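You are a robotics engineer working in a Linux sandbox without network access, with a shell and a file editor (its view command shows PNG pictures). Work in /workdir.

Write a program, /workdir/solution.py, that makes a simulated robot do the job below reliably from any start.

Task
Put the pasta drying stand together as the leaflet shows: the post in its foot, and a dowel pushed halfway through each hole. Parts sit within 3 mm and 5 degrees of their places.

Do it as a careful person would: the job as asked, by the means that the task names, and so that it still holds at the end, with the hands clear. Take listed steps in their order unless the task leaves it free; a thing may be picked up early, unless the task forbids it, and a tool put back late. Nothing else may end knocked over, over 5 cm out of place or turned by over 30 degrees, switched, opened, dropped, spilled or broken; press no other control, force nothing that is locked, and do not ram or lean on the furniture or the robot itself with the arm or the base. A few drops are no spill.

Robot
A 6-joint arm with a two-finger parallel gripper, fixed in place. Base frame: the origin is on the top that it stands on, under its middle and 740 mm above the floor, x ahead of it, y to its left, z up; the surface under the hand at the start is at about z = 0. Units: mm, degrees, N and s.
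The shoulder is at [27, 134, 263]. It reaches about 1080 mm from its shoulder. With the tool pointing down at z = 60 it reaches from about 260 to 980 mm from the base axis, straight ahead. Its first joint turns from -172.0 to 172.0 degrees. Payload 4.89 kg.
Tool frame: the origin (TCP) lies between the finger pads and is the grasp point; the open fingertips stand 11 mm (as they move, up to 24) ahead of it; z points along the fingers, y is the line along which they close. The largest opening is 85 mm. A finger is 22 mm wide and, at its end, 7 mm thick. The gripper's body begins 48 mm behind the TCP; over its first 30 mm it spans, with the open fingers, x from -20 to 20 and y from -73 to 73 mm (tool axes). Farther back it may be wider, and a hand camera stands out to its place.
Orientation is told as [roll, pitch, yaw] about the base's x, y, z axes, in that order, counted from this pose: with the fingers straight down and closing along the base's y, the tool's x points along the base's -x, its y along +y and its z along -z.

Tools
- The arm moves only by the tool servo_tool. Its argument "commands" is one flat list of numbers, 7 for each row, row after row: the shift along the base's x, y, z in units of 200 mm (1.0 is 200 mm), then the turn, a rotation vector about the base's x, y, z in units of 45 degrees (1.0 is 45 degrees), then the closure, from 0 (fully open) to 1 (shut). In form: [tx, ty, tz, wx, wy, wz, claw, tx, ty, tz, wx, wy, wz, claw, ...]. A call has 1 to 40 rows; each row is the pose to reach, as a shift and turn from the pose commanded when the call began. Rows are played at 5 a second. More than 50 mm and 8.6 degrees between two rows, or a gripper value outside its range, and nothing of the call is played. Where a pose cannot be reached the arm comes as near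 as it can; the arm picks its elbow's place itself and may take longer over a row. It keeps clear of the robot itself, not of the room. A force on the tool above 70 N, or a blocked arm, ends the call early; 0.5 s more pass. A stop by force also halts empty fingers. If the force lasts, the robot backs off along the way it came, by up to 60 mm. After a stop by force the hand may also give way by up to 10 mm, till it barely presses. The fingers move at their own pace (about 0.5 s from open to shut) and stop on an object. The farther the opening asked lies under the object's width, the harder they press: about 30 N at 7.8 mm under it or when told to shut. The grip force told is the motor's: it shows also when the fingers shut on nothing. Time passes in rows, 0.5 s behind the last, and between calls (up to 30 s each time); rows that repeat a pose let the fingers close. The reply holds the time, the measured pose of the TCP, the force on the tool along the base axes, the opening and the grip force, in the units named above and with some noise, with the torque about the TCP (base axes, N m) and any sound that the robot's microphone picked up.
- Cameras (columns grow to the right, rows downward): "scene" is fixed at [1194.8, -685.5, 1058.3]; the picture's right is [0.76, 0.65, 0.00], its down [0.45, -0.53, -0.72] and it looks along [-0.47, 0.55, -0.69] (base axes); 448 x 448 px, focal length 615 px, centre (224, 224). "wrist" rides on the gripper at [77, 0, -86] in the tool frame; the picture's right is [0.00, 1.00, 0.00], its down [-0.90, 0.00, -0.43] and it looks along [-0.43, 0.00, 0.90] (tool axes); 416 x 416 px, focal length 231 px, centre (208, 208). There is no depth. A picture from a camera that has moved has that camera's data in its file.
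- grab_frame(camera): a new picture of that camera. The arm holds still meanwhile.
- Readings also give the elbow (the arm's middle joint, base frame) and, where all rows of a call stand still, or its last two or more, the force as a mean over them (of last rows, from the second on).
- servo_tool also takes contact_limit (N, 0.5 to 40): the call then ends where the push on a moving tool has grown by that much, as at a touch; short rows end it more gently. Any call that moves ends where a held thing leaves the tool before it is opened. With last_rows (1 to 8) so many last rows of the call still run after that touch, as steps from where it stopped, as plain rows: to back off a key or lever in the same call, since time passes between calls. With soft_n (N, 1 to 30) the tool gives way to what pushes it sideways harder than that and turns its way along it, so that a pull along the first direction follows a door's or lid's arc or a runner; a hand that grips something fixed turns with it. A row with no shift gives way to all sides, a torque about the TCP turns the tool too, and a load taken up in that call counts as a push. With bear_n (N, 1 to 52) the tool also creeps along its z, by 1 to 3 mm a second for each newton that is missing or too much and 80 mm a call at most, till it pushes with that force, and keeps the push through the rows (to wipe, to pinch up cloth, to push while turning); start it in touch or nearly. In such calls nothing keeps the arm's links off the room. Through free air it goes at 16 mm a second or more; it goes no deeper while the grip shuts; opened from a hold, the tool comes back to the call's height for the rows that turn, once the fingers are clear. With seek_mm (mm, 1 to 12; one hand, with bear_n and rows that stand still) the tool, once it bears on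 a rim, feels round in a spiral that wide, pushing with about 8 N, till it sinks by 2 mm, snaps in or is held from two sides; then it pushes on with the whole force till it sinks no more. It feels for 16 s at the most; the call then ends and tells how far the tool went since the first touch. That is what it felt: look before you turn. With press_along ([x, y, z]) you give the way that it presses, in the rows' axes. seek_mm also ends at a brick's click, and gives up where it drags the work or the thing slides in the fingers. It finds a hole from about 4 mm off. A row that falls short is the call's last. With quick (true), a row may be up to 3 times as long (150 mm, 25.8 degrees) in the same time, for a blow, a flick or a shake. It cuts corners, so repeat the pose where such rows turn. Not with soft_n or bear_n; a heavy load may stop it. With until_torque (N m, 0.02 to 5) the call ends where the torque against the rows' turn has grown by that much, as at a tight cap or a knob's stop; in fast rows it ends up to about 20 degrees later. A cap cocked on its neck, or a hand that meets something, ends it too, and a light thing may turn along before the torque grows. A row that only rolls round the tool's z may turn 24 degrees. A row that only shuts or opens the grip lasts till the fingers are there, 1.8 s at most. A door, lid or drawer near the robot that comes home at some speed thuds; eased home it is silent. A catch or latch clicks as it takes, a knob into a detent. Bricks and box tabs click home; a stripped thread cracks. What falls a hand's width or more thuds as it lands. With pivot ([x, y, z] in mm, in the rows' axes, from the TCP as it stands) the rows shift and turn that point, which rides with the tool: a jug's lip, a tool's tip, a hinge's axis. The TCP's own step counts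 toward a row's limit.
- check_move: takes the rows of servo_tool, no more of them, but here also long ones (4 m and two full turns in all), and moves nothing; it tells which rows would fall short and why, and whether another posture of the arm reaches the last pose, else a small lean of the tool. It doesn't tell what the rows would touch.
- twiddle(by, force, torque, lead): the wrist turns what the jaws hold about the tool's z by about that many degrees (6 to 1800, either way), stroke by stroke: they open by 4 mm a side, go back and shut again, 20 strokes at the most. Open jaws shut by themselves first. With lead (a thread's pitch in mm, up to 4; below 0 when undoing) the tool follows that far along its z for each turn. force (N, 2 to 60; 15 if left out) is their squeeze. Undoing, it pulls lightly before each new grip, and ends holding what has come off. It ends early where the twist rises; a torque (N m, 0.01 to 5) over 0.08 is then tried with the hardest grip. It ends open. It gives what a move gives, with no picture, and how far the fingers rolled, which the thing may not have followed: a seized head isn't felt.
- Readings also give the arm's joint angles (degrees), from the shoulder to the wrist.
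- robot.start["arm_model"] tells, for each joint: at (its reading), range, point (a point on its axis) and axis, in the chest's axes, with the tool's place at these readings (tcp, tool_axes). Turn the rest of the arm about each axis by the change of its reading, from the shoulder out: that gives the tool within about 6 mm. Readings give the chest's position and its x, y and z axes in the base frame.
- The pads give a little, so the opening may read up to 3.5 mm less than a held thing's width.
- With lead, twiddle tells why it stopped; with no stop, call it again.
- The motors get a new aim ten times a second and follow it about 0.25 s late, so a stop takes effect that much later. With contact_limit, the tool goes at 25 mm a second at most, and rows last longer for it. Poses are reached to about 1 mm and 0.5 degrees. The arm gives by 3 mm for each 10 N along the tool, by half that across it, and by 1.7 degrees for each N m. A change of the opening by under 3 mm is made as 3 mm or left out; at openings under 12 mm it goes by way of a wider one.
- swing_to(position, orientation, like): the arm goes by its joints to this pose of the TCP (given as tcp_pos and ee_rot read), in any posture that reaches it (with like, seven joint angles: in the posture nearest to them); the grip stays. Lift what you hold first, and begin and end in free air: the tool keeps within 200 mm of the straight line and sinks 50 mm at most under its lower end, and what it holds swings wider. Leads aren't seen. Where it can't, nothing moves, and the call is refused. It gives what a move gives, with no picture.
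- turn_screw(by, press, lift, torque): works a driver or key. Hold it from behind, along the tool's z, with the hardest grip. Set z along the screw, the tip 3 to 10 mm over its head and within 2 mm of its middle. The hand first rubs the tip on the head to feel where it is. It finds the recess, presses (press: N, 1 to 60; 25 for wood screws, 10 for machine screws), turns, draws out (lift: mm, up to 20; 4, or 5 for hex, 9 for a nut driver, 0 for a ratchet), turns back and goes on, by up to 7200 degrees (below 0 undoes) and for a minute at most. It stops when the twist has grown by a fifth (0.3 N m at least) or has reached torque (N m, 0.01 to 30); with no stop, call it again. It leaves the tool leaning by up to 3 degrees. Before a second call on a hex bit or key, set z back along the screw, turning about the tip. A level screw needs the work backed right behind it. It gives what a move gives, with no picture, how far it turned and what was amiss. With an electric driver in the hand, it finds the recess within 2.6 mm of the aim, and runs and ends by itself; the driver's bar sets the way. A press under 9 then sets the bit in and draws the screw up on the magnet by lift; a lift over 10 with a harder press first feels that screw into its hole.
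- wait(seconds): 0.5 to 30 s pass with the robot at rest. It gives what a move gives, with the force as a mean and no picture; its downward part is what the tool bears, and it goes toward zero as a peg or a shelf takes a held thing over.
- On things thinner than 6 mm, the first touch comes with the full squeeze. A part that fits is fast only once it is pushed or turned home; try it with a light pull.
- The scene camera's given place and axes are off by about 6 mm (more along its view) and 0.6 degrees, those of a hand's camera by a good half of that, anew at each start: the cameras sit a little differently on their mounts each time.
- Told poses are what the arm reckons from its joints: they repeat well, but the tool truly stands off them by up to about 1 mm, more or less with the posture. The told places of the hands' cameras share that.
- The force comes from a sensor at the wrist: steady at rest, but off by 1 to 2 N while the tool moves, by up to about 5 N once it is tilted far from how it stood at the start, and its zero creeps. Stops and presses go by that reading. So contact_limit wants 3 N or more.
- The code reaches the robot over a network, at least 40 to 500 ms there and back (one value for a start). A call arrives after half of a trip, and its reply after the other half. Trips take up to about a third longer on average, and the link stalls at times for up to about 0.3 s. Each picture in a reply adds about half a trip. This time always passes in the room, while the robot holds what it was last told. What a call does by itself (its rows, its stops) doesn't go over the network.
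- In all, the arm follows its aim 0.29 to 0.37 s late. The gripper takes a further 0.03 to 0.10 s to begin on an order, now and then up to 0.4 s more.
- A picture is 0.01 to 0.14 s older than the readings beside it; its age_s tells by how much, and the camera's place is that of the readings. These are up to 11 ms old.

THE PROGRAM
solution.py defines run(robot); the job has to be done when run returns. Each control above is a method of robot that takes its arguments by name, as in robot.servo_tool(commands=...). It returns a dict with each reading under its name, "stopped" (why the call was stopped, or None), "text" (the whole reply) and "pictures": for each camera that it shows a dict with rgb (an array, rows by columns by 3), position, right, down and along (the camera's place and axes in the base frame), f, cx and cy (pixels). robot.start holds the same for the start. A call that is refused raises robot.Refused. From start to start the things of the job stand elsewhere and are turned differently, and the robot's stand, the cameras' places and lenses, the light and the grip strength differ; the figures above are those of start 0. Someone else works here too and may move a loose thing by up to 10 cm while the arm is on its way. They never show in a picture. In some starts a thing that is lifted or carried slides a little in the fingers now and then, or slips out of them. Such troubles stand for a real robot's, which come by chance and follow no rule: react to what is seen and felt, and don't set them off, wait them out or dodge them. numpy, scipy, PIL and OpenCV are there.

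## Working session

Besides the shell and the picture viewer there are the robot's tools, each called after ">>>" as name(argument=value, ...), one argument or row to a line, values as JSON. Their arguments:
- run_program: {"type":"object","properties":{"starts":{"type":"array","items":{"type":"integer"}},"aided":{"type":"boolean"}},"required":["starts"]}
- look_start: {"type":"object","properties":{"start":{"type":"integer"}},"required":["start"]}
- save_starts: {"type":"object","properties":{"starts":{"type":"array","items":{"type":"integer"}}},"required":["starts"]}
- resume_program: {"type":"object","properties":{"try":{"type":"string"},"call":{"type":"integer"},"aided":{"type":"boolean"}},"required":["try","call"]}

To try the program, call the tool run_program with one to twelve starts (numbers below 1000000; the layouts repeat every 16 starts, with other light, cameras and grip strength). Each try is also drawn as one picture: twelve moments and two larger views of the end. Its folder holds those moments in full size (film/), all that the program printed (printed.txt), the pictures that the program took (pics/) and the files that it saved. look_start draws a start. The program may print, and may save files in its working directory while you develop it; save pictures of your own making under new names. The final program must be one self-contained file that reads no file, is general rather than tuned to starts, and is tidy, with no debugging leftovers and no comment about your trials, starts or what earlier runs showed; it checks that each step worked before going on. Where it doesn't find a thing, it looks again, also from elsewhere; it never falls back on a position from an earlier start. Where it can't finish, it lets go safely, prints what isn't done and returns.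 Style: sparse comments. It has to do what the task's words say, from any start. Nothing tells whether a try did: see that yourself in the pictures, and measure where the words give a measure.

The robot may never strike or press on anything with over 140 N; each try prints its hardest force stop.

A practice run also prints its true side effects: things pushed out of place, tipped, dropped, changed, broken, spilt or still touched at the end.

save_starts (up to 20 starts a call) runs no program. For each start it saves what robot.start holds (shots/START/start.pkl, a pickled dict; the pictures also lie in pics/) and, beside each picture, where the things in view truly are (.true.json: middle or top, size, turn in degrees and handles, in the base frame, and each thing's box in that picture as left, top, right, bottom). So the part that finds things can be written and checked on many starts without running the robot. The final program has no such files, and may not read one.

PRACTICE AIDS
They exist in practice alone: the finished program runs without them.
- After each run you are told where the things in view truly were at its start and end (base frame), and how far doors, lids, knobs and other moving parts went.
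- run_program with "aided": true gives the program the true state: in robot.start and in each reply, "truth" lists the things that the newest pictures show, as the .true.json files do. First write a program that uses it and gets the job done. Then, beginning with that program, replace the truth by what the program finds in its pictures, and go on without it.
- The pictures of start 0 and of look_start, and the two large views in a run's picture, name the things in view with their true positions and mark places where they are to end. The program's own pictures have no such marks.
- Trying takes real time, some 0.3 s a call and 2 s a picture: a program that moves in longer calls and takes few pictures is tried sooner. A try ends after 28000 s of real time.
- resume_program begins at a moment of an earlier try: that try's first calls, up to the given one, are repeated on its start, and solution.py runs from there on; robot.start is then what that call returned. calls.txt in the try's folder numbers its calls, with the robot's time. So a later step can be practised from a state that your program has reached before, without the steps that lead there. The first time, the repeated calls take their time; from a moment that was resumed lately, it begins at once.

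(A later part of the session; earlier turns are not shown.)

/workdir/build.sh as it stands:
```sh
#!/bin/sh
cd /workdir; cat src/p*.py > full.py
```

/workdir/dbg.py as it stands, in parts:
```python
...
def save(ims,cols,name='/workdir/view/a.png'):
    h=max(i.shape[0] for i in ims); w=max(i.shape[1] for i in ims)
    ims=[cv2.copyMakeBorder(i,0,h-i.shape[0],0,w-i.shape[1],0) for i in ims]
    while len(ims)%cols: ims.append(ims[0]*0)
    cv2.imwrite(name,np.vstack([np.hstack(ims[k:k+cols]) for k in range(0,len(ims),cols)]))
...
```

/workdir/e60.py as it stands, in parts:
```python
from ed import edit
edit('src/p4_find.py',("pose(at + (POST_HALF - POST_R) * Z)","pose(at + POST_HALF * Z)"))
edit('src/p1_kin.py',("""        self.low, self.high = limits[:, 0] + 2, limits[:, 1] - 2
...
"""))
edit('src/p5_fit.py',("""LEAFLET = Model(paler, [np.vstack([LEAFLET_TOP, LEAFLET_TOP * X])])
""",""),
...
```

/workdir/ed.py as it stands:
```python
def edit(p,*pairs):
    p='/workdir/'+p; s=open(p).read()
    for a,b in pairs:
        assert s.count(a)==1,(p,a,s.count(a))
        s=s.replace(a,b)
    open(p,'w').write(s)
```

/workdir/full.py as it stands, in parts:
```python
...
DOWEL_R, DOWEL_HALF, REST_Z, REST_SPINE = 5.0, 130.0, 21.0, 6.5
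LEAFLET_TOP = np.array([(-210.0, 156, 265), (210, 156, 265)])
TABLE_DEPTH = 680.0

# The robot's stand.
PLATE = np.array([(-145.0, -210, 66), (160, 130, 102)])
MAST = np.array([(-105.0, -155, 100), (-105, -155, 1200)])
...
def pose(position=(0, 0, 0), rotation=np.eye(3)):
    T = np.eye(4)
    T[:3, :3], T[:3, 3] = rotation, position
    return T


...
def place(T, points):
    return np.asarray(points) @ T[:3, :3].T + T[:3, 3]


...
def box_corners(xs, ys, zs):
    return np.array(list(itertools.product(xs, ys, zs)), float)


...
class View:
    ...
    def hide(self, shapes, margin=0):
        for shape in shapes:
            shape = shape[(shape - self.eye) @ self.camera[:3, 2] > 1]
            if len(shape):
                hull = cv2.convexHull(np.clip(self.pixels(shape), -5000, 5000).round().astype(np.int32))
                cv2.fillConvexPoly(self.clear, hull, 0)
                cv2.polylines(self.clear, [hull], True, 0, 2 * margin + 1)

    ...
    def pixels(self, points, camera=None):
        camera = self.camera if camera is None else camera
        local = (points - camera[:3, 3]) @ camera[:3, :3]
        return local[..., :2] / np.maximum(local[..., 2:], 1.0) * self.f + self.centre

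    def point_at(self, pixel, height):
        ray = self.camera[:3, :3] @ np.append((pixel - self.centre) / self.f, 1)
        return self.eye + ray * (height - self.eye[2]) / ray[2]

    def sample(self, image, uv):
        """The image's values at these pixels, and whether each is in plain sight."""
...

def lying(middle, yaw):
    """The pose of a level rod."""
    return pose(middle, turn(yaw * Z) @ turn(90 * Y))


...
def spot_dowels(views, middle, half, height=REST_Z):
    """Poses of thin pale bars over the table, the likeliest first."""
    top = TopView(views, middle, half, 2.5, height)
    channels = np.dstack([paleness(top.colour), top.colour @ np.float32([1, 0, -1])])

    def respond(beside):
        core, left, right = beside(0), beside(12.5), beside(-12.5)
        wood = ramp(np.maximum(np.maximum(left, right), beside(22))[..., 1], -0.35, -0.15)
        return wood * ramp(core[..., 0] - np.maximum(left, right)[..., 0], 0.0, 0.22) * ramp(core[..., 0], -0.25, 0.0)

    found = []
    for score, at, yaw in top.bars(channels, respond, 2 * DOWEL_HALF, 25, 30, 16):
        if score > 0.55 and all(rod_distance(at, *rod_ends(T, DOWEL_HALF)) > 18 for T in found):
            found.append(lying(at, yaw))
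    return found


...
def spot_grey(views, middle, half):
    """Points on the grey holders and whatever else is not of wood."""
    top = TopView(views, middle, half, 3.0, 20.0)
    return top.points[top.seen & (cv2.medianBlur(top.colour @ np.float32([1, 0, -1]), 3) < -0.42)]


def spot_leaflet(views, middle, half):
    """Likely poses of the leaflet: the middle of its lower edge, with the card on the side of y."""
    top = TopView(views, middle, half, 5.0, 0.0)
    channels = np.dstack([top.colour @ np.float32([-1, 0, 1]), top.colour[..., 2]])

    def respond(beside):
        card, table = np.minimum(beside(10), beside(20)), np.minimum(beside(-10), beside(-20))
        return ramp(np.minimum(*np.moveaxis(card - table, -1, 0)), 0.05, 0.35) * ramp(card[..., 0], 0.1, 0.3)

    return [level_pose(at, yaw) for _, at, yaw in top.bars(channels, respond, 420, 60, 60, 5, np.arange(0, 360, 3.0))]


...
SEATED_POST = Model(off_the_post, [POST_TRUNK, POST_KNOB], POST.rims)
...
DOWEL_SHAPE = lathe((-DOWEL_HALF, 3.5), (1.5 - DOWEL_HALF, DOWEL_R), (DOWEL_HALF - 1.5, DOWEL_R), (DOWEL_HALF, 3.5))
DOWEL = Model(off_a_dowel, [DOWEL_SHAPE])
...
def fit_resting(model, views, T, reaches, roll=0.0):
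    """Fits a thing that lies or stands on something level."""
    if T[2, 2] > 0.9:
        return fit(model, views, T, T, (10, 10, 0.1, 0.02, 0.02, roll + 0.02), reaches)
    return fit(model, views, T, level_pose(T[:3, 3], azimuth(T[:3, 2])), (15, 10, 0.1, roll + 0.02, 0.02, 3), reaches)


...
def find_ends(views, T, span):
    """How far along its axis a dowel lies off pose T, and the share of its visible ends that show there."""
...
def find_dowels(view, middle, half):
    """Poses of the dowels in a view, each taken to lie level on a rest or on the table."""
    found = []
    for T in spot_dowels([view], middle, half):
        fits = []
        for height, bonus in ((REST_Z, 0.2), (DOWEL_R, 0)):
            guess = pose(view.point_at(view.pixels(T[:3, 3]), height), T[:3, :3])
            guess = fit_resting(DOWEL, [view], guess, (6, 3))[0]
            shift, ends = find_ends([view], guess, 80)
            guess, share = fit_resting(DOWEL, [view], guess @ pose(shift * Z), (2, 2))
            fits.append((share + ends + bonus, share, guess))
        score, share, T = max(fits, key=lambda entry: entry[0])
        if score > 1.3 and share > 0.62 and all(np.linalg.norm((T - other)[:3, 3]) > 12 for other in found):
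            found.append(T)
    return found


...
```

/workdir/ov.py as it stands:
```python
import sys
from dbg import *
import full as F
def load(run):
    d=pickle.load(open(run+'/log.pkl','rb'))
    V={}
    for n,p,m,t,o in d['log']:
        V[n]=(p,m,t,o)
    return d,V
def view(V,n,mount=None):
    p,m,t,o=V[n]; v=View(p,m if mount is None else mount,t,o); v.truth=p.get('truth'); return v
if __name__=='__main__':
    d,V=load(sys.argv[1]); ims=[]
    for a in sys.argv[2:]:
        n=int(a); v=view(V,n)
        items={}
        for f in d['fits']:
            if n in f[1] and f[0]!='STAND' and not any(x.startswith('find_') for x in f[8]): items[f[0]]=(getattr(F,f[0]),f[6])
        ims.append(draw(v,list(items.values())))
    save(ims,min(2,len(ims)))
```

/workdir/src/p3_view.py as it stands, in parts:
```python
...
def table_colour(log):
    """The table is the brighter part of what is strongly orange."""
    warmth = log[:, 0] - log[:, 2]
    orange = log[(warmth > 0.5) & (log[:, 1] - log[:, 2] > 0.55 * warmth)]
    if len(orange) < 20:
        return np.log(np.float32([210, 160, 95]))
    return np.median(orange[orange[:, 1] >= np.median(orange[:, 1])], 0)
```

View /workdir/view/a.png

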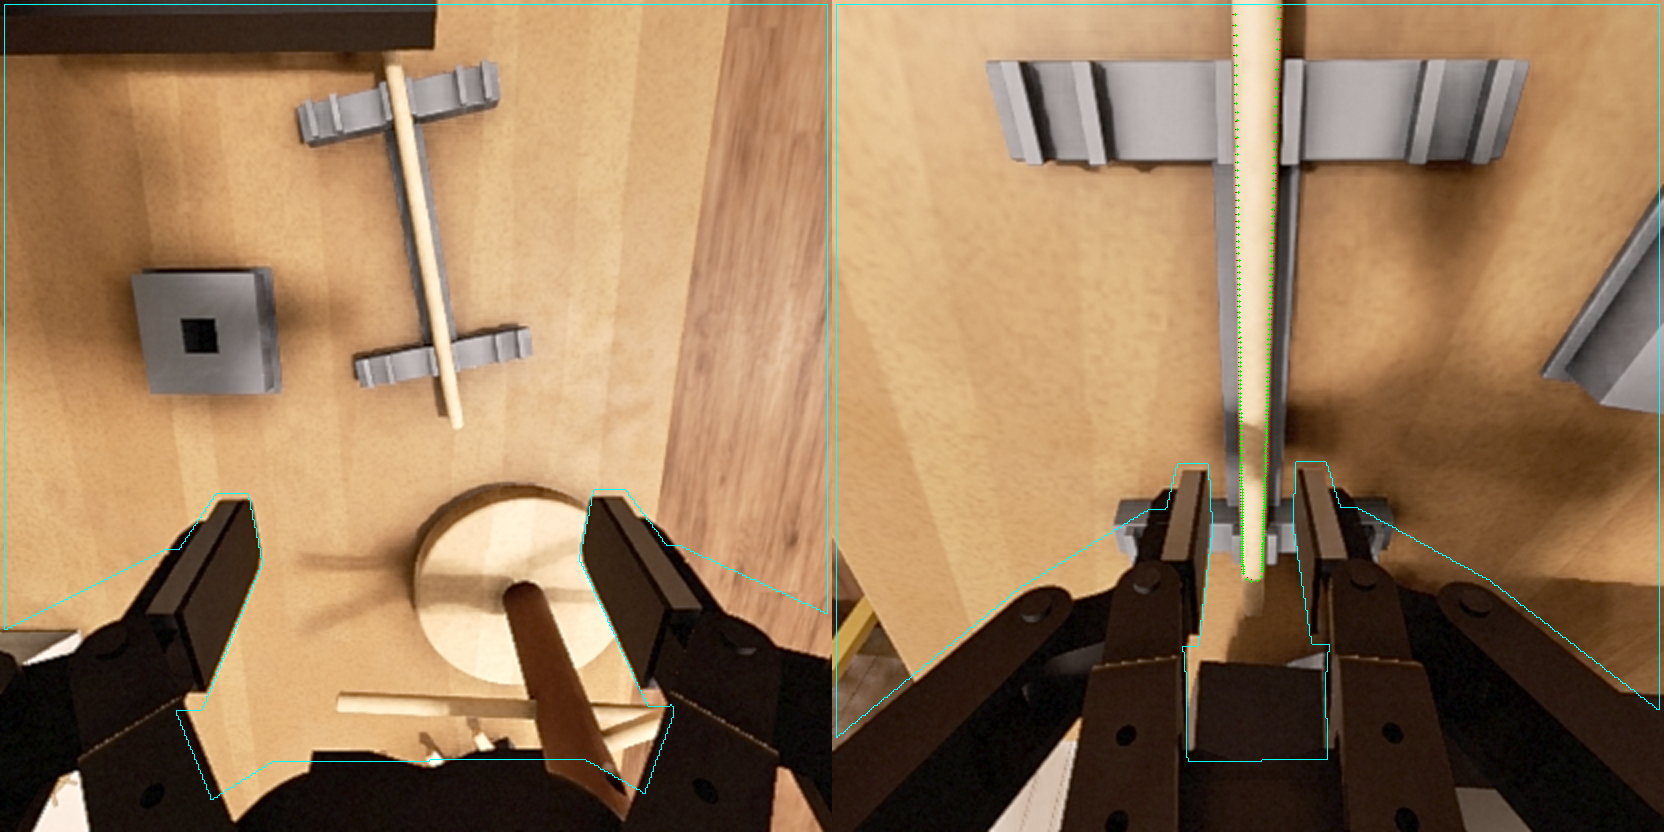

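```bash
cd /workdir && cp full.py full_old.py && cat > e61.py <<'EOF'
from ed import edit
edit('src/p5_fit.py',("""        fits = []
        for height, bonus in ((REST_Z, 0.2), (DOWEL_R, 0)):
            guess = pose(view.point_at(view.pixels(T[:3, 3]), height), T[:3, :3])
            guess = fit_resting(DOWEL, [view], guess, (6, 3))[0]
            shift, ends = find_ends([view], guess, 80)
            guess, share = fit_resting(DOWEL, [view], guess @ pose(shift * Z), (2, 2))
            fits.append((share + ends + bonus, share, guess))
""","""        beside = view.sample(view.log, view.pixels(place(T, box_corners((0,), (-12, 12), np.arange(-120, 121, 3)))))[0]
        on_rest, fits = np.mean(warmth(beside - view.table) < GREY) > 0.1, []
        for height, bonus in ((REST_Z, 0.2), (DOWEL_R, -on_rest.astype(float))):
            guess = pose(view.point_at(view.pixels(T[:3, 3]), height), T[:3, :3])
            guess = fit_resting(DOWEL, [view], guess, (6, 3))[0]
            for shift, ends in (find_ends([view], guess, span) for span in (8, 80)):
                dowel, share = fit_resting(DOWEL, [view], guess @ pose(shift * Z), (2, 2))
                fits.append((share + ends + bonus, share, dowel))
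"""))
edit('src/p4_find.py',("""def lying(""","""def warmth(colour):
    return colour @ np.float32([1, 0, -1])


def lying("""),
("top.colour @ np.float32([1, 0, -1])])","warmth(top.colour)])"),
("cv2.medianBlur(top.colour @ np.float32([1, 0, -1]), 3) < -0.42","cv2.medianBlur(warmth(top.colour), 3) < GREY"),
("top.colour @ np.float32([-1, 0, 1])","-warmth(top.colour)"))
edit('src/p0_head.py',("TABLE_DEPTH = 680.0\n","TABLE_DEPTH = 680.0\n# The holders are less warm in colour than the table by at least this much.\nGREY = -0.42\n"))
EOF
PYTHONPATH=. python e61.py && ./build.sh && cat > t_fd2.py <<'EOF'
from ov import *
import glob, full_old as O
tot={'old':[0,0,0],'new':[0,0,0]}
for run in sorted(sum([glob.glob('/workdir/runs/%s*'%a) for a in sys.argv[1:]],[])):
    try: d,V=load(run)
    except Exception: continue
    ns={}
    for f in d['fits']:
        if f[0]=='DOWEL' and 'find_dowels' in f[8]: ns.setdefault(f[1][0],f[2][:3,3])
    for n,mid in ns.items():
        v=view(V,n); tr=np.array([t['centre'] for t in v.truth or [] if t['name']=='dowel' and t['centre'][2]<40]).reshape(-1,3)
        v.hide([box_corners(*PLATE.T)],4)
        for t in v.truth or []:
            if t['name']=='drilled post': v.hide([place(pose(t['centre']),s) for s in SEATED_POST.solids],4)
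            if t['name']=='dowel' and t['centre'][2]>100: v.hide([place(lying(t['centre'],t['yaw']),DOWEL_SHAPE)],5)
        s=''
        for name,M in(('old',O),('new',F)):
            e=[np.linalg.norm(tr-T[:3,3],axis=1).min() if len(tr) else 99 for T in M.find_dowels(v,mid,280)]
            tot[name][0]+=sum(x<2.5 for x in e); tot[name][1]+=sum(2.5<=x<8 for x in e); tot[name][2]+=sum(x>=8 for x in e)
            if any(x>=2.5 for x in e) or not e: s+=' %s %s'%(name,np.round(e))
        if s: print(run[14:],n,s,flush=True)
print(tot)
EOF
time python t_fd2.py 028 029 030 031 032
```

```text
028_start90 89  old [2. 3. 1.] new [2. 3. 1.]
029_start106 90  old [0. 3. 1.]
030_start119 244  old [1. 3. 1.] new [1. 3. 1.]
032_start134 61  old [ 1.  2. 31.]
032_start134 142  old [17.]
{'old': [np.int64(246), np.int64(3), np.int64(2)], 'new': [np.int64(249), np.int64(2), np.int64(0)]}
real	1m33.098s
user	1m26.703s
sys	0m0.608s
```

```bash
cd /workdir && cat > e62.py <<'EOF'
from ed import edit
edit('src/p5_fit.py',("-on_rest.astype(float)","-1.0 * on_rest"))
edit('src/p3_view.py',("""    warmth = log[:, 0] - log[:, 2]
    orange = log[(warmth > 0.5) & (log[:, 1] - log[:, 2] > 0.55 * warmth)]
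""","""    orange = log[(warmth(log) > 0.5) & (log[:, 1] - log[:, 2] > 0.55 * warmth(log))]
"""))
EOF
PYTHONPATH=. python e62.py && ./build.sh && python -c "import full"
```

```text
(no output)
```

>>> run_program(
  starts=[139,140,141,142,143,144,146,135],
  aided=true,
)

```text
start 139: the program ran to its end; ended at 820 s after 410 calls; force stops 0; side effects: none; picture: runs/033_start139/film.png
truly, at the start (base frame, mm): round foot middle [7.0, -538.0, 14.0], turned 91.0 degrees; drilled post middle [173.0, -525.0, 17.0], turned 50.0 degrees; dowel middle [106.0, -777.0, 21.0], turned 102.0 degrees; dowel middle [59.0, -787.0, 21.0], turned 102.0 degrees; dowel middle [16.0, -796.0, 21.0], turned 102.0 degrees; dowel middle [293.0, -280.0, 21.0], turned 86.0 degrees; dowel middle [246.0, -277.0, 21.0], turned 86.0 degrees; dowel middle [201.0, -274.0, 21.0], turned 86.0 degrees; post block middle [-5.0, -360.0, 13.0], turned 90.0 degrees; dowel rest middle [60.0, -787.0, 11.0], turned 102.0 degrees; leaflet middle [-176.0, -867.0, 133.0], turned 88.0 degrees
truly, at the end (base frame, mm): round foot middle [6.0, -522.0, 14.0], turned 89.0 degrees; drilled post middle [7.0, -521.0, 148.0], turned -91.0 degrees; dowel middle [6.0, -521.0, 176.0], turned 150.0 degrees; dowel middle [7.0, -521.0, 152.0], turned 120.0 degrees; dowel middle [7.0, -521.0, 128.0], turned -90.0 degrees; dowel middle [6.0, -521.0, 200.0], turned 179.0 degrees; dowel middle [6.0, -521.0, 224.0], turned -151.0 degrees; dowel middle [7.0, -521.0, 248.0], turned -120.0 degrees
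The stand is assembled.
real time 924 s, cpu 50 s

start 140: the program ran to its end; ended at 697 s after 329 calls; force stops 0; side effects: none; picture: runs/033_start140/film.png
truly, at the start (base frame, mm): round foot middle [278.0, 494.0, 14.0], turned 69.0 degrees; drilled post middle [508.0, 479.0, 17.0], turned 139.0 degrees; dowel middle [460.0, 735.0, 21.0], turned -136.0 degrees; dowel middle [493.0, 701.0, 21.0], turned -136.0 degrees; dowel middle [525.0, 669.0, 21.0], turned -136.0 degrees; dowel middle [-2.0, 382.0, 21.0], turned -131.0 degrees; dowel middle [33.0, 350.0, 21.0], turned -131.0 degrees; dowel middle [67.0, 321.0, 21.0], turned -131.0 degrees; leaflet middle [660.0, 353.0, 133.0], turned -144.0 degrees; post block middle [258.0, 251.0, 13.0], turned -135.0 degrees
truly, at the end (base frame, mm): round foot middle [279.0, 498.0, 14.0], turned 71.0 degrees; drilled post middle [279.0, 498.0, 148.0], turned -109.0 degrees; dowel middle [280.0, 496.0, 176.0], turned -49.0 degrees; dowel middle [279.0, 498.0, 152.0], turned 101.0 degrees; dowel middle [280.0, 498.0, 128.0], turned 71.0 degrees; dowel middle [280.0, 498.0, 248.0], turned -139.0 degrees; dowel middle [280.0, 498.0, 224.0], turned -169.0 degrees; dowel middle [279.0, 498.0, 200.0], turned 161.0 degrees
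The stand is assembled.
real time 750 s, cpu 45 s

start 141: the program ran to its end; ended at 618 s after 294 calls; force stops 0; side effects: none; picture: runs/033_start141/film.png
truly, at the start (base frame, mm): round foot middle [562.0, 171.0, 14.0], turned -157.0 degrees; drilled post middle [582.0, -15.0, 17.0], turned -78.0 degrees; dowel middle [863.0, 144.0, 21.0], turned -174.0 degrees; dowel middle [867.0, 97.0, 21.0], turned -174.0 degrees; dowel middle [872.0, 53.0, 21.0], turned -174.0 degrees; dowel middle [303.0, 291.0, 21.0], turned 175.0 degrees; dowel middle [300.0, 244.0, 21.0], turned 175.0 degrees; dowel middle [296.0, 199.0, 21.0], turned 175.0 degrees; post block middle [360.0, -5.0, 13.0], turned 180.0 degrees; leaflet middle [705.0, -217.0, 133.0], turned -176.0 degrees; dowel rest middle [867.0, 98.0, 11.0], turned -174.0 degrees; dowel rest middle [300.0, 244.0, 11.0], turned 175.0 degrees
truly, at the end (base frame, mm): round foot middle [560.0, 172.0, 14.0], turned -157.0 degrees; drilled post middle [560.0, 173.0, 148.0], turned 113.0 degrees; dowel middle [559.0, 173.0, 128.0], turned -67.0 degrees; dowel middle [560.0, 172.0, 176.0], turned 172.0 degrees; dowel middle [560.0, 173.0, 224.0], turned -127.0 degrees; dowel middle [560.0, 172.0, 248.0], turned -97.0 degrees; dowel middle [560.0, 172.0, 200.0], turned 23.0 degrees; dowel middle [560.0, 172.0, 152.0], turned 143.0 degrees
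The stand is assembled.
real time 678 s, cpu 48 s

start 142: the program ran to its end; ended at 1597 s after 610 calls; force stops 0; side effects: none; picture: runs/033_start142/film.png
truly, at the start (base frame, mm): round foot middle [533.0, -296.0, 14.0], turned -22.0 degrees; drilled post middle [780.0, -345.0, 17.0], turned 71.0 degrees; dowel middle [271.0, -396.0, 21.0], turned 3.0 degrees; dowel middle [269.0, -349.0, 21.0], turned 3.0 degrees; dowel middle [267.0, -304.0, 21.0], turned 3.0 degrees; dowel middle [827.0, -277.0, 21.0], turned 2.0 degrees; dowel middle [825.0, -230.0, 21.0], turned 2.0 degrees; dowel middle [824.0, -185.0, 21.0], turned 2.0 degrees; orzo jar middle [930.0, 195.0, 63.0], turned 10.0 degrees; post block middle [740.0, -95.0, 13.0], turned 0.0 degrees; durum flour bag middle [1070.0, 185.0, 90.0], turned -8.0 degrees; dowel rest middle [825.0, -231.0, 11.0], turned 2.0 degrees; leaflet middle [418.0, 11.0, 133.0], turned -6.0 degrees
truly, at the end (base frame, mm): round foot middle [536.0, -297.0, 14.0], turned -20.0 degrees; drilled post middle [536.0, -297.0, 148.0], turned 161.0 degrees; dowel middle [456.0, -210.0, 243.0], turned 133.0 degrees; dowel middle [537.0, -297.0, 152.0], turned -170.0 degrees; dowel middle [534.0, -296.0, 128.0], turned 160.0 degrees; dowel rest middle [269.0, -350.0, 11.0], turned 3.0 degrees
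dowel 6: the dowel has shifted in the fingers
dowel 6: no loose dowel was found within reach
dowel 6: no loose dowel was found within reach
dowel 6: no loose dowel was found within reach
dowel 6: no loose dowel was found within reach
dowel 6: no loose dowel was found within reach
dowel 6: no loose dowel was found within reach
dowel 6: no loose dowel was found within reach
dowel 6: the dowel has shifted in the fingers
dowel 6: no loose dowel was found within reach
ABORTED
real time 1694 s, cpu 247 s

start 143: the program ran to its end; ended at 745 s after 338 calls; force stops 0; side effects: none; picture: runs/033_start143/film.png
truly, at the start (base frame, mm): round foot middle [317.0, 460.0, 14.0], turned -29.0 degrees; drilled post middle [367.0, 223.0, 17.0], turned -46.0 degrees; dowel middle [456.0, 678.0, 21.0], turned -123.0 degrees; dowel middle [495.0, 652.0, 21.0], turned -123.0 degrees; dowel middle [533.0, 627.0, 21.0], turned -123.0 degrees; dowel middle [19.0, 394.0, 21.0], turned -142.0 degrees; dowel middle [48.0, 357.0, 21.0], turned -142.0 degrees; dowel middle [75.0, 321.0, 21.0], turned -142.0 degrees; post block middle [258.0, 251.0, 13.0], turned -135.0 degrees; leaflet middle [766.0, 508.0, 133.0], turned -144.0 degrees; orzo jar middle [329.0, -88.0, 63.0], turned -125.0 degrees
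truly, at the end (base frame, mm): round foot middle [317.0, 460.0, 14.0], turned -29.0 degrees; drilled post middle [317.0, 460.0, 148.0], turned -29.0 degrees; dowel middle [317.0, 461.0, 128.0], turned -28.0 degrees; dowel middle [317.0, 461.0, 152.0], turned 1.0 degrees; dowel middle [317.0, 460.0, 176.0], turned -149.0 degrees; dowel middle [317.0, 460.0, 200.0], turned 61.0 degrees; dowel middle [317.0, 461.0, 224.0], turned 91.0 degrees; dowel middle [317.0, 461.0, 248.0], turned 121.0 degrees
The stand is assembled.
real time 765 s, cpu 41 s

start 144: the program ran to its end; ended at 837 s after 342 calls; force stops 0; side effects: none; picture: runs/033_start144/film.png
truly, at the start (base frame, mm): round foot middle [587.0, 197.0, 14.0], turned 179.0 degrees; drilled post middle [648.0, -54.0, 17.0], turned 46.0 degrees; dowel middle [344.0, 51.0, 21.0], turned 20.0 degrees; dowel middle [327.0, 95.0, 21.0], turned 20.0 degrees; dowel middle [312.0, 137.0, 21.0], turned 20.0 degrees; dowel middle [851.0, -8.0, 21.0], turned 1.0 degrees; dowel middle [850.0, 39.0, 21.0], turned 1.0 degrees; dowel middle [850.0, 84.0, 21.0], turned 1.0 degrees; dowel rest middle [327.0, 94.0, 11.0], turned 20.0 degrees
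truly, at the end (base frame, mm): round foot middle [587.0, 197.0, 14.0], turned 179.0 degrees; drilled post middle [587.0, 197.0, 148.0], turned 179.0 degrees; dowel middle [588.0, 197.0, 176.0], turned -121.0 degrees; dowel middle [588.0, 197.0, 152.0], turned -151.0 degrees; dowel middle [588.0, 196.0, 200.0], turned -91.0 degrees; dowel middle [588.0, 196.0, 248.0], turned 149.0 degrees; dowel middle [588.0, 197.0, 224.0], turned 119.0 degrees; dowel middle [587.0, 196.0, 128.0], turned 179.0 degrees
looking round: the leaflet or the post was not found
The stand is assembled.
real time 893 s, cpu 52 s

start 146: the program ran to its end; ended at 830 s after 370 calls; force stops 0; side effects: none; picture: runs/033_start146/film.png
truly, at the start (base frame, mm): round foot middle [112.0, -574.0, 14.0], turned 78.0 degrees; drilled post middle [-103.0, -414.0, 17.0], turned 5.0 degrees; dowel middle [263.0, -832.0, 21.0], turned 102.0 degrees; dowel middle [216.0, -841.0, 21.0], turned 102.0 degrees; dowel middle [173.0, -850.0, 21.0], turned 102.0 degrees; dowel middle [230.0, -307.0, 21.0], turned 102.0 degrees; dowel middle [184.0, -317.0, 21.0], turned 102.0 degrees; dowel middle [140.0, -326.0, 21.0], turned 102.0 degrees; dowel rest middle [184.0, -317.0, 11.0], turned 102.0 degrees
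truly, at the end (base frame, mm): round foot middle [112.0, -577.0, 14.0], turned 81.0 degrees; drilled post middle [112.0, -578.0, 148.0], turned 171.0 degrees; dowel middle [111.0, -578.0, 128.0], turned -8.0 degrees; dowel middle [112.0, -578.0, 176.0], turned 51.0 degrees; dowel middle [112.0, -578.0, 224.0], turned 111.0 degrees; dowel middle [111.0, -577.0, 248.0], turned 141.0 degrees; dowel middle [112.0, -577.0, 200.0], turned -99.0 degrees; dowel middle [112.0, -578.0, 152.0], turned -159.0 degrees
The stand is assembled.
real time 880 s, cpu 35 s

start 135: the program ran to its end; ended at 898 s after 380 calls; force stops 0; side effects: none; picture: runs/033_start135/film.png
truly, at the start (base frame, mm): round foot middle [555.0, 17.0, 14.0], turned -73.0 degrees; drilled post middle [448.0, -201.0, 17.0], turned 46.0 degrees; dowel middle [808.0, 247.0, 21.0], turned -163.0 degrees; dowel middle [822.0, 201.0, 21.0], turned -163.0 degrees; dowel middle [836.0, 159.0, 21.0], turned -163.0 degrees; dowel middle [354.0, 278.0, 21.0], turned 165.0 degrees; dowel middle [341.0, 232.0, 21.0], turned 165.0 degrees; dowel middle [330.0, 189.0, 21.0], turned 165.0 degrees; dowel rest middle [342.0, 233.0, 11.0], turned 165.0 degrees; dowel rest middle [822.0, 202.0, 11.0], turned -163.0 degrees; post block middle [360.0, -5.0, 13.0], turned 180.0 degrees
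truly, at the end (base frame, mm): round foot middle [562.0, 16.0, 14.0], turned -74.0 degrees; drilled post middle [562.0, 16.0, 148.0], turned -74.0 degrees; dowel middle [562.0, 16.0, 128.0], turned 105.0 degrees; dowel middle [563.0, 15.0, 152.0], turned -43.0 degrees; dowel middle [562.0, 16.0, 176.0], turned -14.0 degrees; dowel middle [562.0, 16.0, 248.0], turned -104.0 degrees; dowel middle [562.0, 16.0, 224.0], turned -134.0 degrees; dowel middle [562.0, 16.0, 200.0], turned 16.0 degrees
dowel 6: the arm was stopped on its way (stopped in row 9: the held thing left the tool; the commanded pose is now the measured one)
The stand is assembled.
real time 942 s, cpu 49 s
```

```bash
cd /workdir; python summ.py 033; grep -n -B28 -A14 "has shifted" runs/033_start142/out.txt | cut -c1-250 | head -90
```

```text
033_start135 moved {'round foot': 7} dowels 0.0 1.4 0.0 0.0 0.0 0.0 post 0 {'lower_post': 1, 'wriggle': 0, 'aim': 7, 'shift_dowel': 4, 'centre_dowel': 4, 'straighten': 0, 'let_go': 2}
033_start139 moved {'round foot': 16} dowels 1.4 1.4 1.0 1.0 1.0 1.4 post 0 {'lower_post': 1, 'wriggle': 0, 'aim': 13, 'shift_dowel': 3, 'centre_dowel': 6, 'straighten': 0, 'let_go': 0}
033_start140 moved {'round foot': 4} dowels 1.0 0.0 2.2 0.0 1.0 1.0 post 0 {'lower_post': 1, 'wriggle': 1, 'aim': 6, 'shift_dowel': 2, 'centre_dowel': 5, 'straighten': 0, 'let_go': 0}
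033_start141 moved {} dowels 1.4 0.0 0.0 0.0 1.0 0.0 post 0 {'lower_post': 1, 'wriggle': 0, 'aim': 6, 'shift_dowel': 0, 'centre_dowel': 4, 'straighten': 0, 'let_go': 0}
033_start142 moved {'round foot': 3, 'leaflet': 38} dowels 2.2 1.0 1.0 2.2 5.0 118.2 post 0 {'lower_post': 1, 'wriggle': 1, 'aim': 8, 'shift_dowel': 3, 'centre_dowel': 3, 'straighten': 0, 'let_go': 9}
033_start143 moved {} dowels 1.0 1.0 0.0 0.0 1.0 1.0 post 0 {'lower_post': 1, 'wriggle': 0, 'aim': 6, 'shift_dowel': 3, 'centre_dowel': 5, 'straighten': 0, 'let_go': 0}
033_start144 moved {} dowels 1.0 1.0 1.0 1.4 1.0 1.4 post 0 {'lower_post': 1, 'wriggle': 0, 'aim': 7, 'shift_dowel': 1, 'centre_dowel': 5, 'straighten': 0, 'let_go': 1}
033_start146 moved {'round foot': 3} dowels 1.4 1.0 1.0 0.0 1.0 1.0 post 0 {'lower_post': 1, 'wriggle': 1, 'aim': 7, 'shift_dowel': 5, 'centre_dowel': 3, 'straighten': 0, 'let_go': 0}
378-        fit HELD_DOWEL [299] share 0.34 moved [-0.  -2.4  1.7] [ 1.2 -1.8  0. ] ERR [-11.4   3.4  23.1] yaw 38.1/128.5 true 118.0 tilt 90.1 true 60
379-        fit HELD_DOWEL [299] share 0.35 moved [-0.   1.7 -0.6] [-0.3 -2.9 -0. ] ERR [ -6.3 -11.   21.9] yaw 40.8/130.3 true 118.0 tilt 89.7 true 60
380-        fit HELD_DOWEL [299] share 0.27 moved [-0.  -1.1  1.3] [ 2.5 -3.2  0. ] ERR [-14.    5.8  24.4] yaw 41.6/127.8 true 118.0 tilt 88.3 true 60
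381-        fit HELD_DOWEL [299] share 0.27 moved [-0.   1.6  0.9] [-0.4  0.6 -0. ] ERR [-12.3  -3.6  21.5] yaw 39.6/130.1 true 118.0 tilt 90.2 true 60
382-        fit HELD_DOWEL [299] share 0.27 moved [-0.   0.5 -2.3] [-0.1 -0.9 -0. ] ERR [-7.1 -8.7 23.2] yaw 43.3/130.5 true 118.0 tilt 88.8 true 60
383-        fit HELD_DOWEL [299] share 0.42 moved [-0.  -0.2  1.9] [-1.5 -1.5 -0. ] ERR [-15.4   0.2  23.5] yaw 44.7/132.0 true 118.0 tilt 88.8 true 60
384-        fit HELD_DOWEL [299] share 0.29 moved [-0.   1.3 -1.2] [-0.5 -0.1 -0. ] ERR [ -5.8 -11.4  22.1] yaw 41.3/130.5 true 118.0 tilt 89.7 true 60
385-        fit HELD_DOWEL [299] share 0.31 moved [-0.   1.2  0.4] [-0.4 -0.1 -0. ] ERR [-17.1   2.2  22.3] yaw 41.5/130.5 true 118.0 tilt 89.5 true 60
386-        fit HELD_DOWEL [299] share 0.33 moved [ 0.  -1.5  1.2] [ 0.3  1.6 -0. ] ERR [-7.8 -0.  17.6] yaw 23.0/126.7 true 118.0 tilt 96.3 true 60
387-        fit HELD_DOWEL [299] share 0.20 moved [ 0.  -0.7 -2.5] [ 0.8  2.6 -0. ] ERR [-3.1 -6.2 17.4] yaw 20.7/125.8 true 118.0 tilt 97.0 true 60
388-        fit HELD_DOWEL [299] share 0.34 moved [ 0.  -0.6 -2. ] [ 0.8  2.9 -0. ] ERR [-8.   0.7 16.1] yaw 20.0/125.7 true 118.0 tilt 97.2 true 60
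389-        fit HELD_DOWEL [299] share 0.28 moved [ 0.  -1.9 -0.8] [ 1.  -1.9 -0. ] ERR [-2.1 -7.8 21.2] yaw 31.0/127.4 true 118.0 tilt 92.9 true 60
390-        fit HELD_DOWEL [299] share 0.26 moved [ 0.  -0.7 -3.6] [ 0.5  3.  -0. ] ERR [-9.4  2.5 15.5] yaw 19.9/125.8 true 118.0 tilt 97.4 true 60
391-        fit HELD_DOWEL [299] share 0.30 moved [-0.   0.8 -0.3] [-0.8  2.1 -0. ] ERR [-11.6  -4.7  22.9] yaw 43.4/131.1 true 118.0 tilt 89.0 true 60
392-        fit HELD_DOWEL [299] share 0.28 moved [ 0.   0.9 -2.3] [-0.9 -1.4 -0. ] ERR [ -8.6 -10.1  25.2] yaw 51.8/132.6 true 118.0 tilt 85.9 true 60
393-        fit HELD_DOWEL [299] share 0.25 moved [-0.  -0.3  2.5] [-0.9 -2.3 -0. ] ERR [-16.3  -0.1  26.9] yaw 53.9/133.0 true 118.0 tilt 85.1 true 60
394-        fit HELD_DOWEL [299] share 0.27 moved [ 0.   1.1 -0.6] [-0.   1.7 -0. ] ERR [ -6.1 -10.8  23.1] yaw 44.4/130.6 true 118.0 tilt 88.3 true 60
395-        fit HELD_DOWEL [299] share 0.27 moved [-0.   1.1  2. ] [-0.8 -2.5 -0. ] ERR [-19.7   1.6  26.9] yaw 54.5/133.0 true 118.0 tilt 84.8 true 60
396-        fit HELD_DOWEL [299] share 0.31 moved [-0.  -1.1 -0.9] [ 0.4  1.6 -0. ] ERR [-5.8 -1.5 15.3] yaw 16.2/125.3 true 118.0 tilt 99.0 true 60
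397-        fit HELD_DOWEL [299] share 0.25 moved [-0.  -0.4 -1.1] [ 0.6  1.5 -0. ] ERR [-3.7 -5.2 15.8] yaw 16.6/125.2 true 118.0 tilt 98.8 true 60
398-        fit HELD_DOWEL [299] share 0.40 moved [-0.   0.2 -1.8] [ 0.9  0.9 -0. ] ERR [-8.2  0.5 15. ] yaw 17.7/125.1 true 118.0 tilt 98.2 true 60
399-        fit HELD_DOWEL [299] share 0.29 moved [ 0.   0.2 -3.8] [ 0.3  3.4 -0. ] ERR [  0.2 -10.8  15. ] yaw 12.6/124.7 true 118.0 tilt 100.7 true 60
400-        fit HELD_DOWEL [299] share 0.28 moved [ 0.  -1.  -4.5] [-0.2  4.   0. ] ERR [-7.5  2.1 11.8] yaw 11.3/124.8 true 118.0 tilt 101.5 true 60
401-        fit HELD_DOWEL [299] share 0.28 moved [-0.   1.   0.6] [ 0.1 -2.2  0. ] ERR [-13.5  -5.9  29.4] yaw 62.6/133.7 true 118.0 tilt 81.1 true 60
402-        fit HELD_DOWEL [299] share 0.32 moved [-0.   0.8 -1.5] [-0.1 -2.4 -0. ] ERR [ -9.4 -10.4  29. ] yaw 63.0/133.9 true 118.0 tilt 81.0 true 60
403-        fit HELD_DOWEL [299] share 0.29 moved [-0.   0.8  1.9] [-0.1 -1.8 -0. ] ERR [-16.9  -1.8  29.6] yaw 61.7/133.7 true 118.0 tilt 81.5 true 60
404-        fit HELD_DOWEL [299] share 0.29 moved [ 0.   0.3 -1.2] [-0.4 -2.3 -0. ] ERR [ -6.7 -12.9  28.4] yaw 62.9/134.2 true 118.0 tilt 81.2 true 60
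405-        fit HELD_DOWEL [299] share 0.28 moved [-0.   0.2  2.2] [-0.2 -2.4 -0. ] ERR [-19.6   1.3  30.9] yaw 63.1/134.1 true 118.0 tilt 81.0 true 60
406:        !! the dowel has shifted in the fingers
407:      !! the dowel has shifted in the fingers
408:    !! the dowel has shifted in the fingers
409:  !! the dowel has shifted in the fingers
410-> let_go [] #299 712s
411-  #300 STOP stopped in row 12: the held thing left the tool; the commanded pose is now the measured one ['tcp_pos: [852.5, -292.9, 314.3]', 'ft_force: [-0.6, -1.3, -0.9]', 'grip_width: 0.0', 'joint angles: [-34.8, 61.7, 0.0, 14.7, 67.3, 71.1, 158
412-  #302 STOP stopped in row 18: the force on the tool changed by as much as was asked; the commanded pose now lies on the row's line, as far along as the tool got ['tcp_pos: [852.5, -293.1, 38.1]', 'ft_force: [-0.6, -0.5, 0.1]', 'grip_width: 0.0',
413-  > release [24.0] #302 729s
414-> fill_hole [5] #304 732s
415-  > insert_dowel [5] #304 732s
416-    > take_dowel [5] #304 732s
417-      > locate_dowel [5] #304 732s
418-        > plan_dowel [5] #305 734s
419-          = [ 268.5 -349.5   21. ] ((0, -24), 130) draw [0. 0. 2.]
420-        find_dowels [307] 
421-        > plan_dowel [5] #307 744s
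422-        > plan_dowel [5] #307 744s
423-        > look_round [] #307 744s
--
689-        fit HELD_DOWEL [583] share 0.26 moved [-0.  -0.5  7.5] [ 0.1 -9.3  0. ] ERR [-30.1  48.   12.8] yaw -122.7/-46.7 true 132.0 tilt 83.6 true 56
690-        fit HELD_DOWEL [583] share 0.28 moved [-0.  -1.1  0.1] [-0.2 -0.2 -0. ] ERR [-45.3  60.4   5.9] yaw -144.5/-50.1 true 132.0 tilt 92.0 true 56
691-        fit HELD_DOWEL [583] share 0.34 moved [ 0.  -1.  -0.9] [-0.6  0.5 -0. ] ERR [-35.6  49.1   4.5] yaw -146.2/-50.0 true 132.0 tilt 92.8 true 56
692-        fit HELD_DOWEL [583] share 0.48 moved [-0.  -1.7  4.1] [ 0.3 -0.9 -0. ] ERR [-37.3  51.4   8.8] yaw -135.3/-49.0 true 132.0 tilt 88.4 true 56
693-        fit HELD_DOWEL [583] share 0.34 moved [-0.  -1.6  1.9] [ 0.3 -1.3 -0. ] ERR [-41.2  56.2   9. ] yaw -134.5/-48.9 true 132.0 tilt 88.0 true 56
694-        fit HELD_DOWEL [583] share 0.38 moved [-0.  -1.7  0.1] [ 0.2 -0.6 -0. ] ERR [-37.3  51.3   8.8] yaw -136.2/-49.1 true 132.0 tilt 88.7 true 56
695-        fit HELD_DOWEL [583] share 0.29 moved [ 0.  -1.2  1. ] [-0.6 -1.4 -0. ] ERR [-43.7  60.6   8.5] yaw -134.3/-48.0 true 132.0 tilt 88.3 true 56
696-        fit HELD_DOWEL [583] share 0.53 moved [-0.  -2.   2.3] [ 0.1 -0.6 -0. ] ERR [-33.4  46.6   8.8] yaw -136.3/-49.0 true 132.0 tilt 88.8 true 56
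697-        fit HELD_DOWEL [583] share 0.29 moved [ 0.  -1.2 -0.7] [-0.5  0.7  0. ] ERR [-41.9  54.4   2.5] yaw -153.7/-51.4 true 132.0 tilt 95.6 true 56
698-        fit HELD_DOWEL [583] share 0.30 moved [-0.  -0.9  3.1] [ 0.1 -1.1 -0. ] ERR [-41.6  54.7   4.1] yaw -149.6/-51.3 true 132.0 tilt 93.8 true 56
699-        fit HELD_DOWEL [583] share 0.32 moved [ 0.  -0.9  0.7] [-0.6 -0.   0. ] ERR [-38.   50.6   2.5] yaw -152.2/-51.0 true 132.0 tilt 95.1 true 56
700-        fit HELD_DOWEL [583] share 0.16 moved [-0.  -0.2 -2. ] [ 0.1  3.2 -0. ] ERR [-48.1  61.7   1.5] yaw -159.6/-53.0 true 132.0 tilt 97.7 true 56
701-        fit HELD_DOWEL [583] share 0.37 moved [-0.   0.4 -6.5] [ 0.2  6.2 -0. ] ERR [-42.4  52.5  -3.4] yaw -166.0/-54.4 true 132.0 tilt 100.4 true 56
702-        fit HELD_DOWEL [583] share 0.29 moved [-0.  -1.3 -2.9] [ 0.1  2.8 -0. ] ERR [-41.6  56.9   8.2] yaw -137.3/-49.2 true 132.0 tilt 89.2 true 56
703-        fit HELD_DOWEL [583] share 0.30 moved [-0.  -1.5 -1.3] [0.3 1.6 0. ] ERR [-43.1  58.7   9.1] yaw -134.3/-48.9 true 132.0 tilt 87.9 true 56
704-        fit HELD_DOWEL [583] share 0.43 moved [-0.  -1.8  0.1] [ 0.2  2.1 -0. ] ERR [-37.2  51.4   9. ] yaw -135.6/-49.0 true 132.0 tilt 88.5 true 56
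705-        fit HELD_DOWEL [583] share 0.34 moved [-0.  -1.6 -0.7] [0.4 1.5 0. ] ERR [-45.5  61.2   9.1] yaw -133.9/-48.9 true 132.0 tilt 87.8 true 56
706-        fit HELD_DOWEL [583] share 0.43 moved [ 0.  -0.4 -0.7] [0.6 2.3 0. ] ERR [-34.5  49.5   8.5] yaw -136.0/-49.4 true 132.0 tilt 88.5 true 56
707-        fit HELD_DOWEL [583] share 0.32 moved [-0.  -1.1  0.9] [-0.4  0.5  0. ] ERR [-41.9  52.9   0.3] yaw -160.1/-52.7 true 132.0 tilt 98.1 true 56
708-        fit HELD_DOWEL [583] share 0.30 moved [-0.  -0.5 -0.1] [-0.4  0.4  0. ] ERR [-44.4  57.1   0.7] yaw -160.0/-52.7 true 132.0 tilt 98.1 true 56
709-        fit HELD_DOWEL [583] share 0.38 moved [-0.  -0.9 -4.1] [-0.4  1.9  0. ] ERR [-43.1  53.5  -1.4] yaw -163.2/-53.3 true 132.0 tilt 99.5 true 56
710-        fit HELD_DOWEL [583] share 0.20 moved [-0.  -0.1 -9.4] [ 0.1  7.8 -0. ] ERR [-55.2  67.2  -3.2] yaw -174.7/-56.2 true 132.0 tilt 104.6 true 56
711-        fit HELD_DOWEL [583] share 0.33 moved [-0.   1.  -5.5] [ 0.6  3.1 -0. ] ERR [-41.5  51.9  -3.4] yaw -165.7/-54.6 true 132.0 tilt 100.1 true 56
712-        fit HELD_DOWEL [583] share 0.21 moved [-0.  -1.1  1.4] [-0.  -2.5 -0. ] ERR [-36.4  56.3  15.2] yaw -115.7/-45.2 true 132.0 tilt 80.7 true 56
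713-        fit HELD_DOWEL [583] share 0.28 moved [-0.  -1.2  1.3] [-0.3 -1.1 -0. ] ERR [-39.5  58.9  13.6] yaw -118.5/-45.5 true 132.0 tilt 82.1 true 56
714-        fit HELD_DOWEL [583] share 0.31 moved [-0.  -1.4  2.8] [-0.4 -1.4 -0. ] ERR [-32.9  52.1  14.9] yaw -118.0/-45.3 true 132.0 tilt 81.9 true 56
715-        fit HELD_DOWEL [583] share 0.32 moved [ 0.  -0.6  1.4] [-0.  -1.4 -0. ] ERR [-41.8  61.9  13.1] yaw -117.8/-45.7 true 132.0 tilt 81.6 true 56
716-        fit HELD_DOWEL [583] share 0.40 moved [-0.  -1.5  1.1] [-0.6 -1.1 -0. ] ERR [-31.3  50.5  15.3] yaw -118.5/-45.3 true 132.0 tilt 82.2 true 56
717:        !! the dowel has shifted in the fingers
718:      !! the dowel has shifted in the fingers
719:    !! the dowel has shifted in the fingers
720:  !! the dowel has shifted in the fingers
721-> let_go [] #583 1618s
722-  > release [14.0] #583 1618s
723-> fill_hole [5] #585 1625s
724-  > insert_dowel [5] #585 1625s
725-    > take_dowel [5] #585 1625s
726-      > locate_dowel [5] #585 1625s
727-        > plan_dowel [5] #586 1627s
728-          = [ 853.5 -295.    21. ] ((180, -24), 130) draw [0. 0. 2.]
729-        find_dowels [588] 
730-        > plan_dowel [5] #588 1635s
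731-        > plan_dowel [5] #588 1635s
```

```bash
cd /workdir && sed -n 345,377p runs/033_start142/out.txt | cut -c1-200; sed -n 420,470p runs/033_start142/out.txt | cut -c1-170; cat > raw.py <<'EOF'
from ov import *
d,V=load(sys.argv[1])
ims=[cv2.putText(np.ascontiguousarray(V[int(a)][0]['rgb'][:416,:416]).copy(),a,(5,20),0,0.7,(0,255,255),2) for a in sys.argv[2:]]
while len(ims)%min(3,len(ims)): ims.append(ims[0]*0)
n=min(3,len(ims))
from PIL import Image
Image.fromarray(np.vstack([np.hstack(ims[i:i+n]) for i in range(0,len(ims),n)])).save('view/a.png')
for a in sys.argv[2:]: print(a,[(t['centre'],t['yaw'],t['tilt']) for t in V[int(a)][0].get('truth') or [] if t['name']=='dowel'])
EOF
python - <<'EOF'
import pickle
d=pickle.load(open('/workdir/runs/033_start142/log.pkl','rb'))
print([l[0] for l in d['log'] if 280<l[0]<340])
EOF
```

```text
      #280 [ 540.  -341.4  239.7] F [-0.5 -0.9 -1.3] w 9.7 T [0.08, -0.13, -0.02]
      #281 [ 541.1 -349.5  237.5] F [-0.4 -0.3 -0.8] w 9.7 T [0.06, -0.08, -0.03]
      = 130.0
    > leave_dowel [4, 0, np.float64(130.0)] #281 649s
      > release [24.0] #281 649s
  > check_dowel [4] #283 653s
    > check_stand [4] #283 653s
      fit DISC [286] share 1.00 moved [ 0.8 -0.4 -0. ] [-0. -0. -0.] ERR [-0.4 -1.2 -0.2] yaw -20.5/-42.8 true -21.0 tilt 0.0 true 0
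      fit DISC [286] share 1.00 moved [ 0.8 -0.4 -0. ] [-0. -0. -0.] ERR [-0.4 -1.2 -0.2] yaw -20.5/-42.8 true -21.0 tilt 0.0 true 0
      fit SEATED_POST [286] share 0.71 moved [-0.  0. -0.] [-0.1  0.1  0.1] ERR [-0.3  0.  -0.5] yaw -21.3/55.2 true 159.0 tilt 0.1 true 0
      fit STAND [286] share 0.75 moved [ 0. -0. -0.] [ 0.   0.  -0.1] ERR [-0.3 -0.  -0.5] yaw -21.4/51.0 true 159.0 tilt 0.1 true 0
    > measure_dowel [4] #286 658s
      fit DOWEL_SIDES [286] share 0.81 moved [-0.   0.2 -0. ] [ 0.  -0.   0.1] ERR [ 0.6 -0.9 -0.5] yaw -129.1/98.7 true 99.0 tilt 90.1 true 9
      = {0: -0.5, 1: 1.2, 2: 0.0, 3: -1.0, 4: 0.0}
> fill_hole [5] #286 658s
  > insert_dowel [5] #286 658s
    > take_dowel [5] #286 658s
      > locate_dowel [5] #286 658s
        > plan_dowel [5] #287 660s
          = [ 267.8 -427.    21. ] ((0, -24), 130) draw [0. 0. 2.]
        find_dowels [289] [ 268.5 -349.5   21. ]ERR [-0.5 -0.5 -0. ] yaw
        > plan_dowel [5] #289 668s
          = [ 268.5 -349.5   21. ] ((0, -24), 130) draw [0. 0. 2.]
      fit DOWEL_SIDES [292] share 0.99 moved [-0.  -0.2 -0. ] [-0.  -0.  -0.1] ERR [-0.6 -0.6 -0. ] yaw 92.3/2.5 true 3.0 tilt 90.0 true 9
      > take [10.0] #292 677s
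        #293 [ 199.8 -358.6   65.3] F [-1.5 -0.7  0.1] w 23.6 T [0.01, -0.2, 0.02]
        #294 [ 213.7 -354.    34.2] F [-1.7 -0.6  0.1] w 23.6 T [0.02, -0.21, 0.01]
        #295 [ 213.7 -354.    34.2] F [-1.8 -0.6  0.2] w 10.1 T [0.05, -0.21, 0.02]
        #296 [ 214.3 -354.   109.9] F [-1.6 -0.1 -0.6] w 10.1 T [0.01, -0.22, -0.02]
    > aim [5, 0, -24] #296 687s
      > look_at_held_dowel [] #299 710s
        fit HELD_DOWEL [299] share 0.25 moved [-0.  -1.3  2.3] [ 2.2 -3.5  0. ] ERR [-9.8  0.2 24.3] yaw 42.2/128.2 true 118.0 tilt 88.2 true 60
        fit HELD_DOWEL [299] share 0.20 moved [-0.  -1.7  2.4] [ 1.5 -2.2  0. ] ERR [-7.2 -2.7 23.3] yaw 39.2/128.3 true 118.0 tilt 89.6 true 60
        find_dowels [307] 
        > plan_dowel [5] #307 744s
        > plan_dowel [5] #307 744s
        > look_round [] #307 744s
        > plan_dowel [5] #317 771s
          = [ 251.1 -424.7    5. ] ((180, -12), 35) draw [0. 0. 2.]
        find_dowels [319] 
        > plan_dowel [5] #319 786s
        > plan_dowel [5] #319 786s
        > look_round [] #319 786s
        !! no loose dowel was found within reach
      !! no loose dowel was found within reach
    !! no loose dowel was found within reach
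  !! no loose dowel was found within reach
> let_go [] #328 810s
> fill_hole [5] #328 810s
  > insert_dowel [5] #328 810s
    > take_dowel [5] #328 810s
      > locate_dowel [5] #328 810s
        > plan_dowel [5] #329 815s
        > look_round [] #329 815s
        > plan_dowel [5] #339 846s
        > look_round [] #339 846s
        > plan_dowel [5] #349 880s
          = [ 253.6 -424.7    5. ] ((180, -12), 35) draw [0. 0. 2.]
        find_dowels [351] 
        > plan_dowel [5] #351 894s
        > plan_dowel [5] #351 894s
        > look_round [] #351 894s
        !! no loose dowel was found within reach
      !! no loose dowel was found within reach
    !! no loose dowel was found within reach
  !! no loose dowel was found within reach
> let_go [] #361 921s
> fill_hole [5] #361 921s
  > insert_dowel [5] #361 921s
    > take_dowel [5] #361 921s
      > locate_dowel [5] #361 921s
        > plan_dowel [5] #362 928s
          = [ 248.6 -424.7    5. ] ((180, -24), 35) draw [0. 0. 2.]
        find_dowels [364] 
        > plan_dowel [5] #364 934s
        > plan_dowel [5] #364 934s
        > look_round [] #364 934s
        > plan_dowel [5] #374 962s
          = [ 251.1 -424.7    5. ] ((180, -24), 35) draw [0. 0. 2.]
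        find_dowels [377] 
        > plan_dowel [5] #377 975s
        > plan_dowel [5] #377 975s
          = [ 518.6 -402.2   21. ] ((180, -24), 130) draw [  5.2 -49.7   2. ]
        find_dowels [379] 
[286, 289, 292, 299, 307, 311, 313, 315, 317, 319, 322, 324, 326, 328, 333, 335, 337, 339]
```

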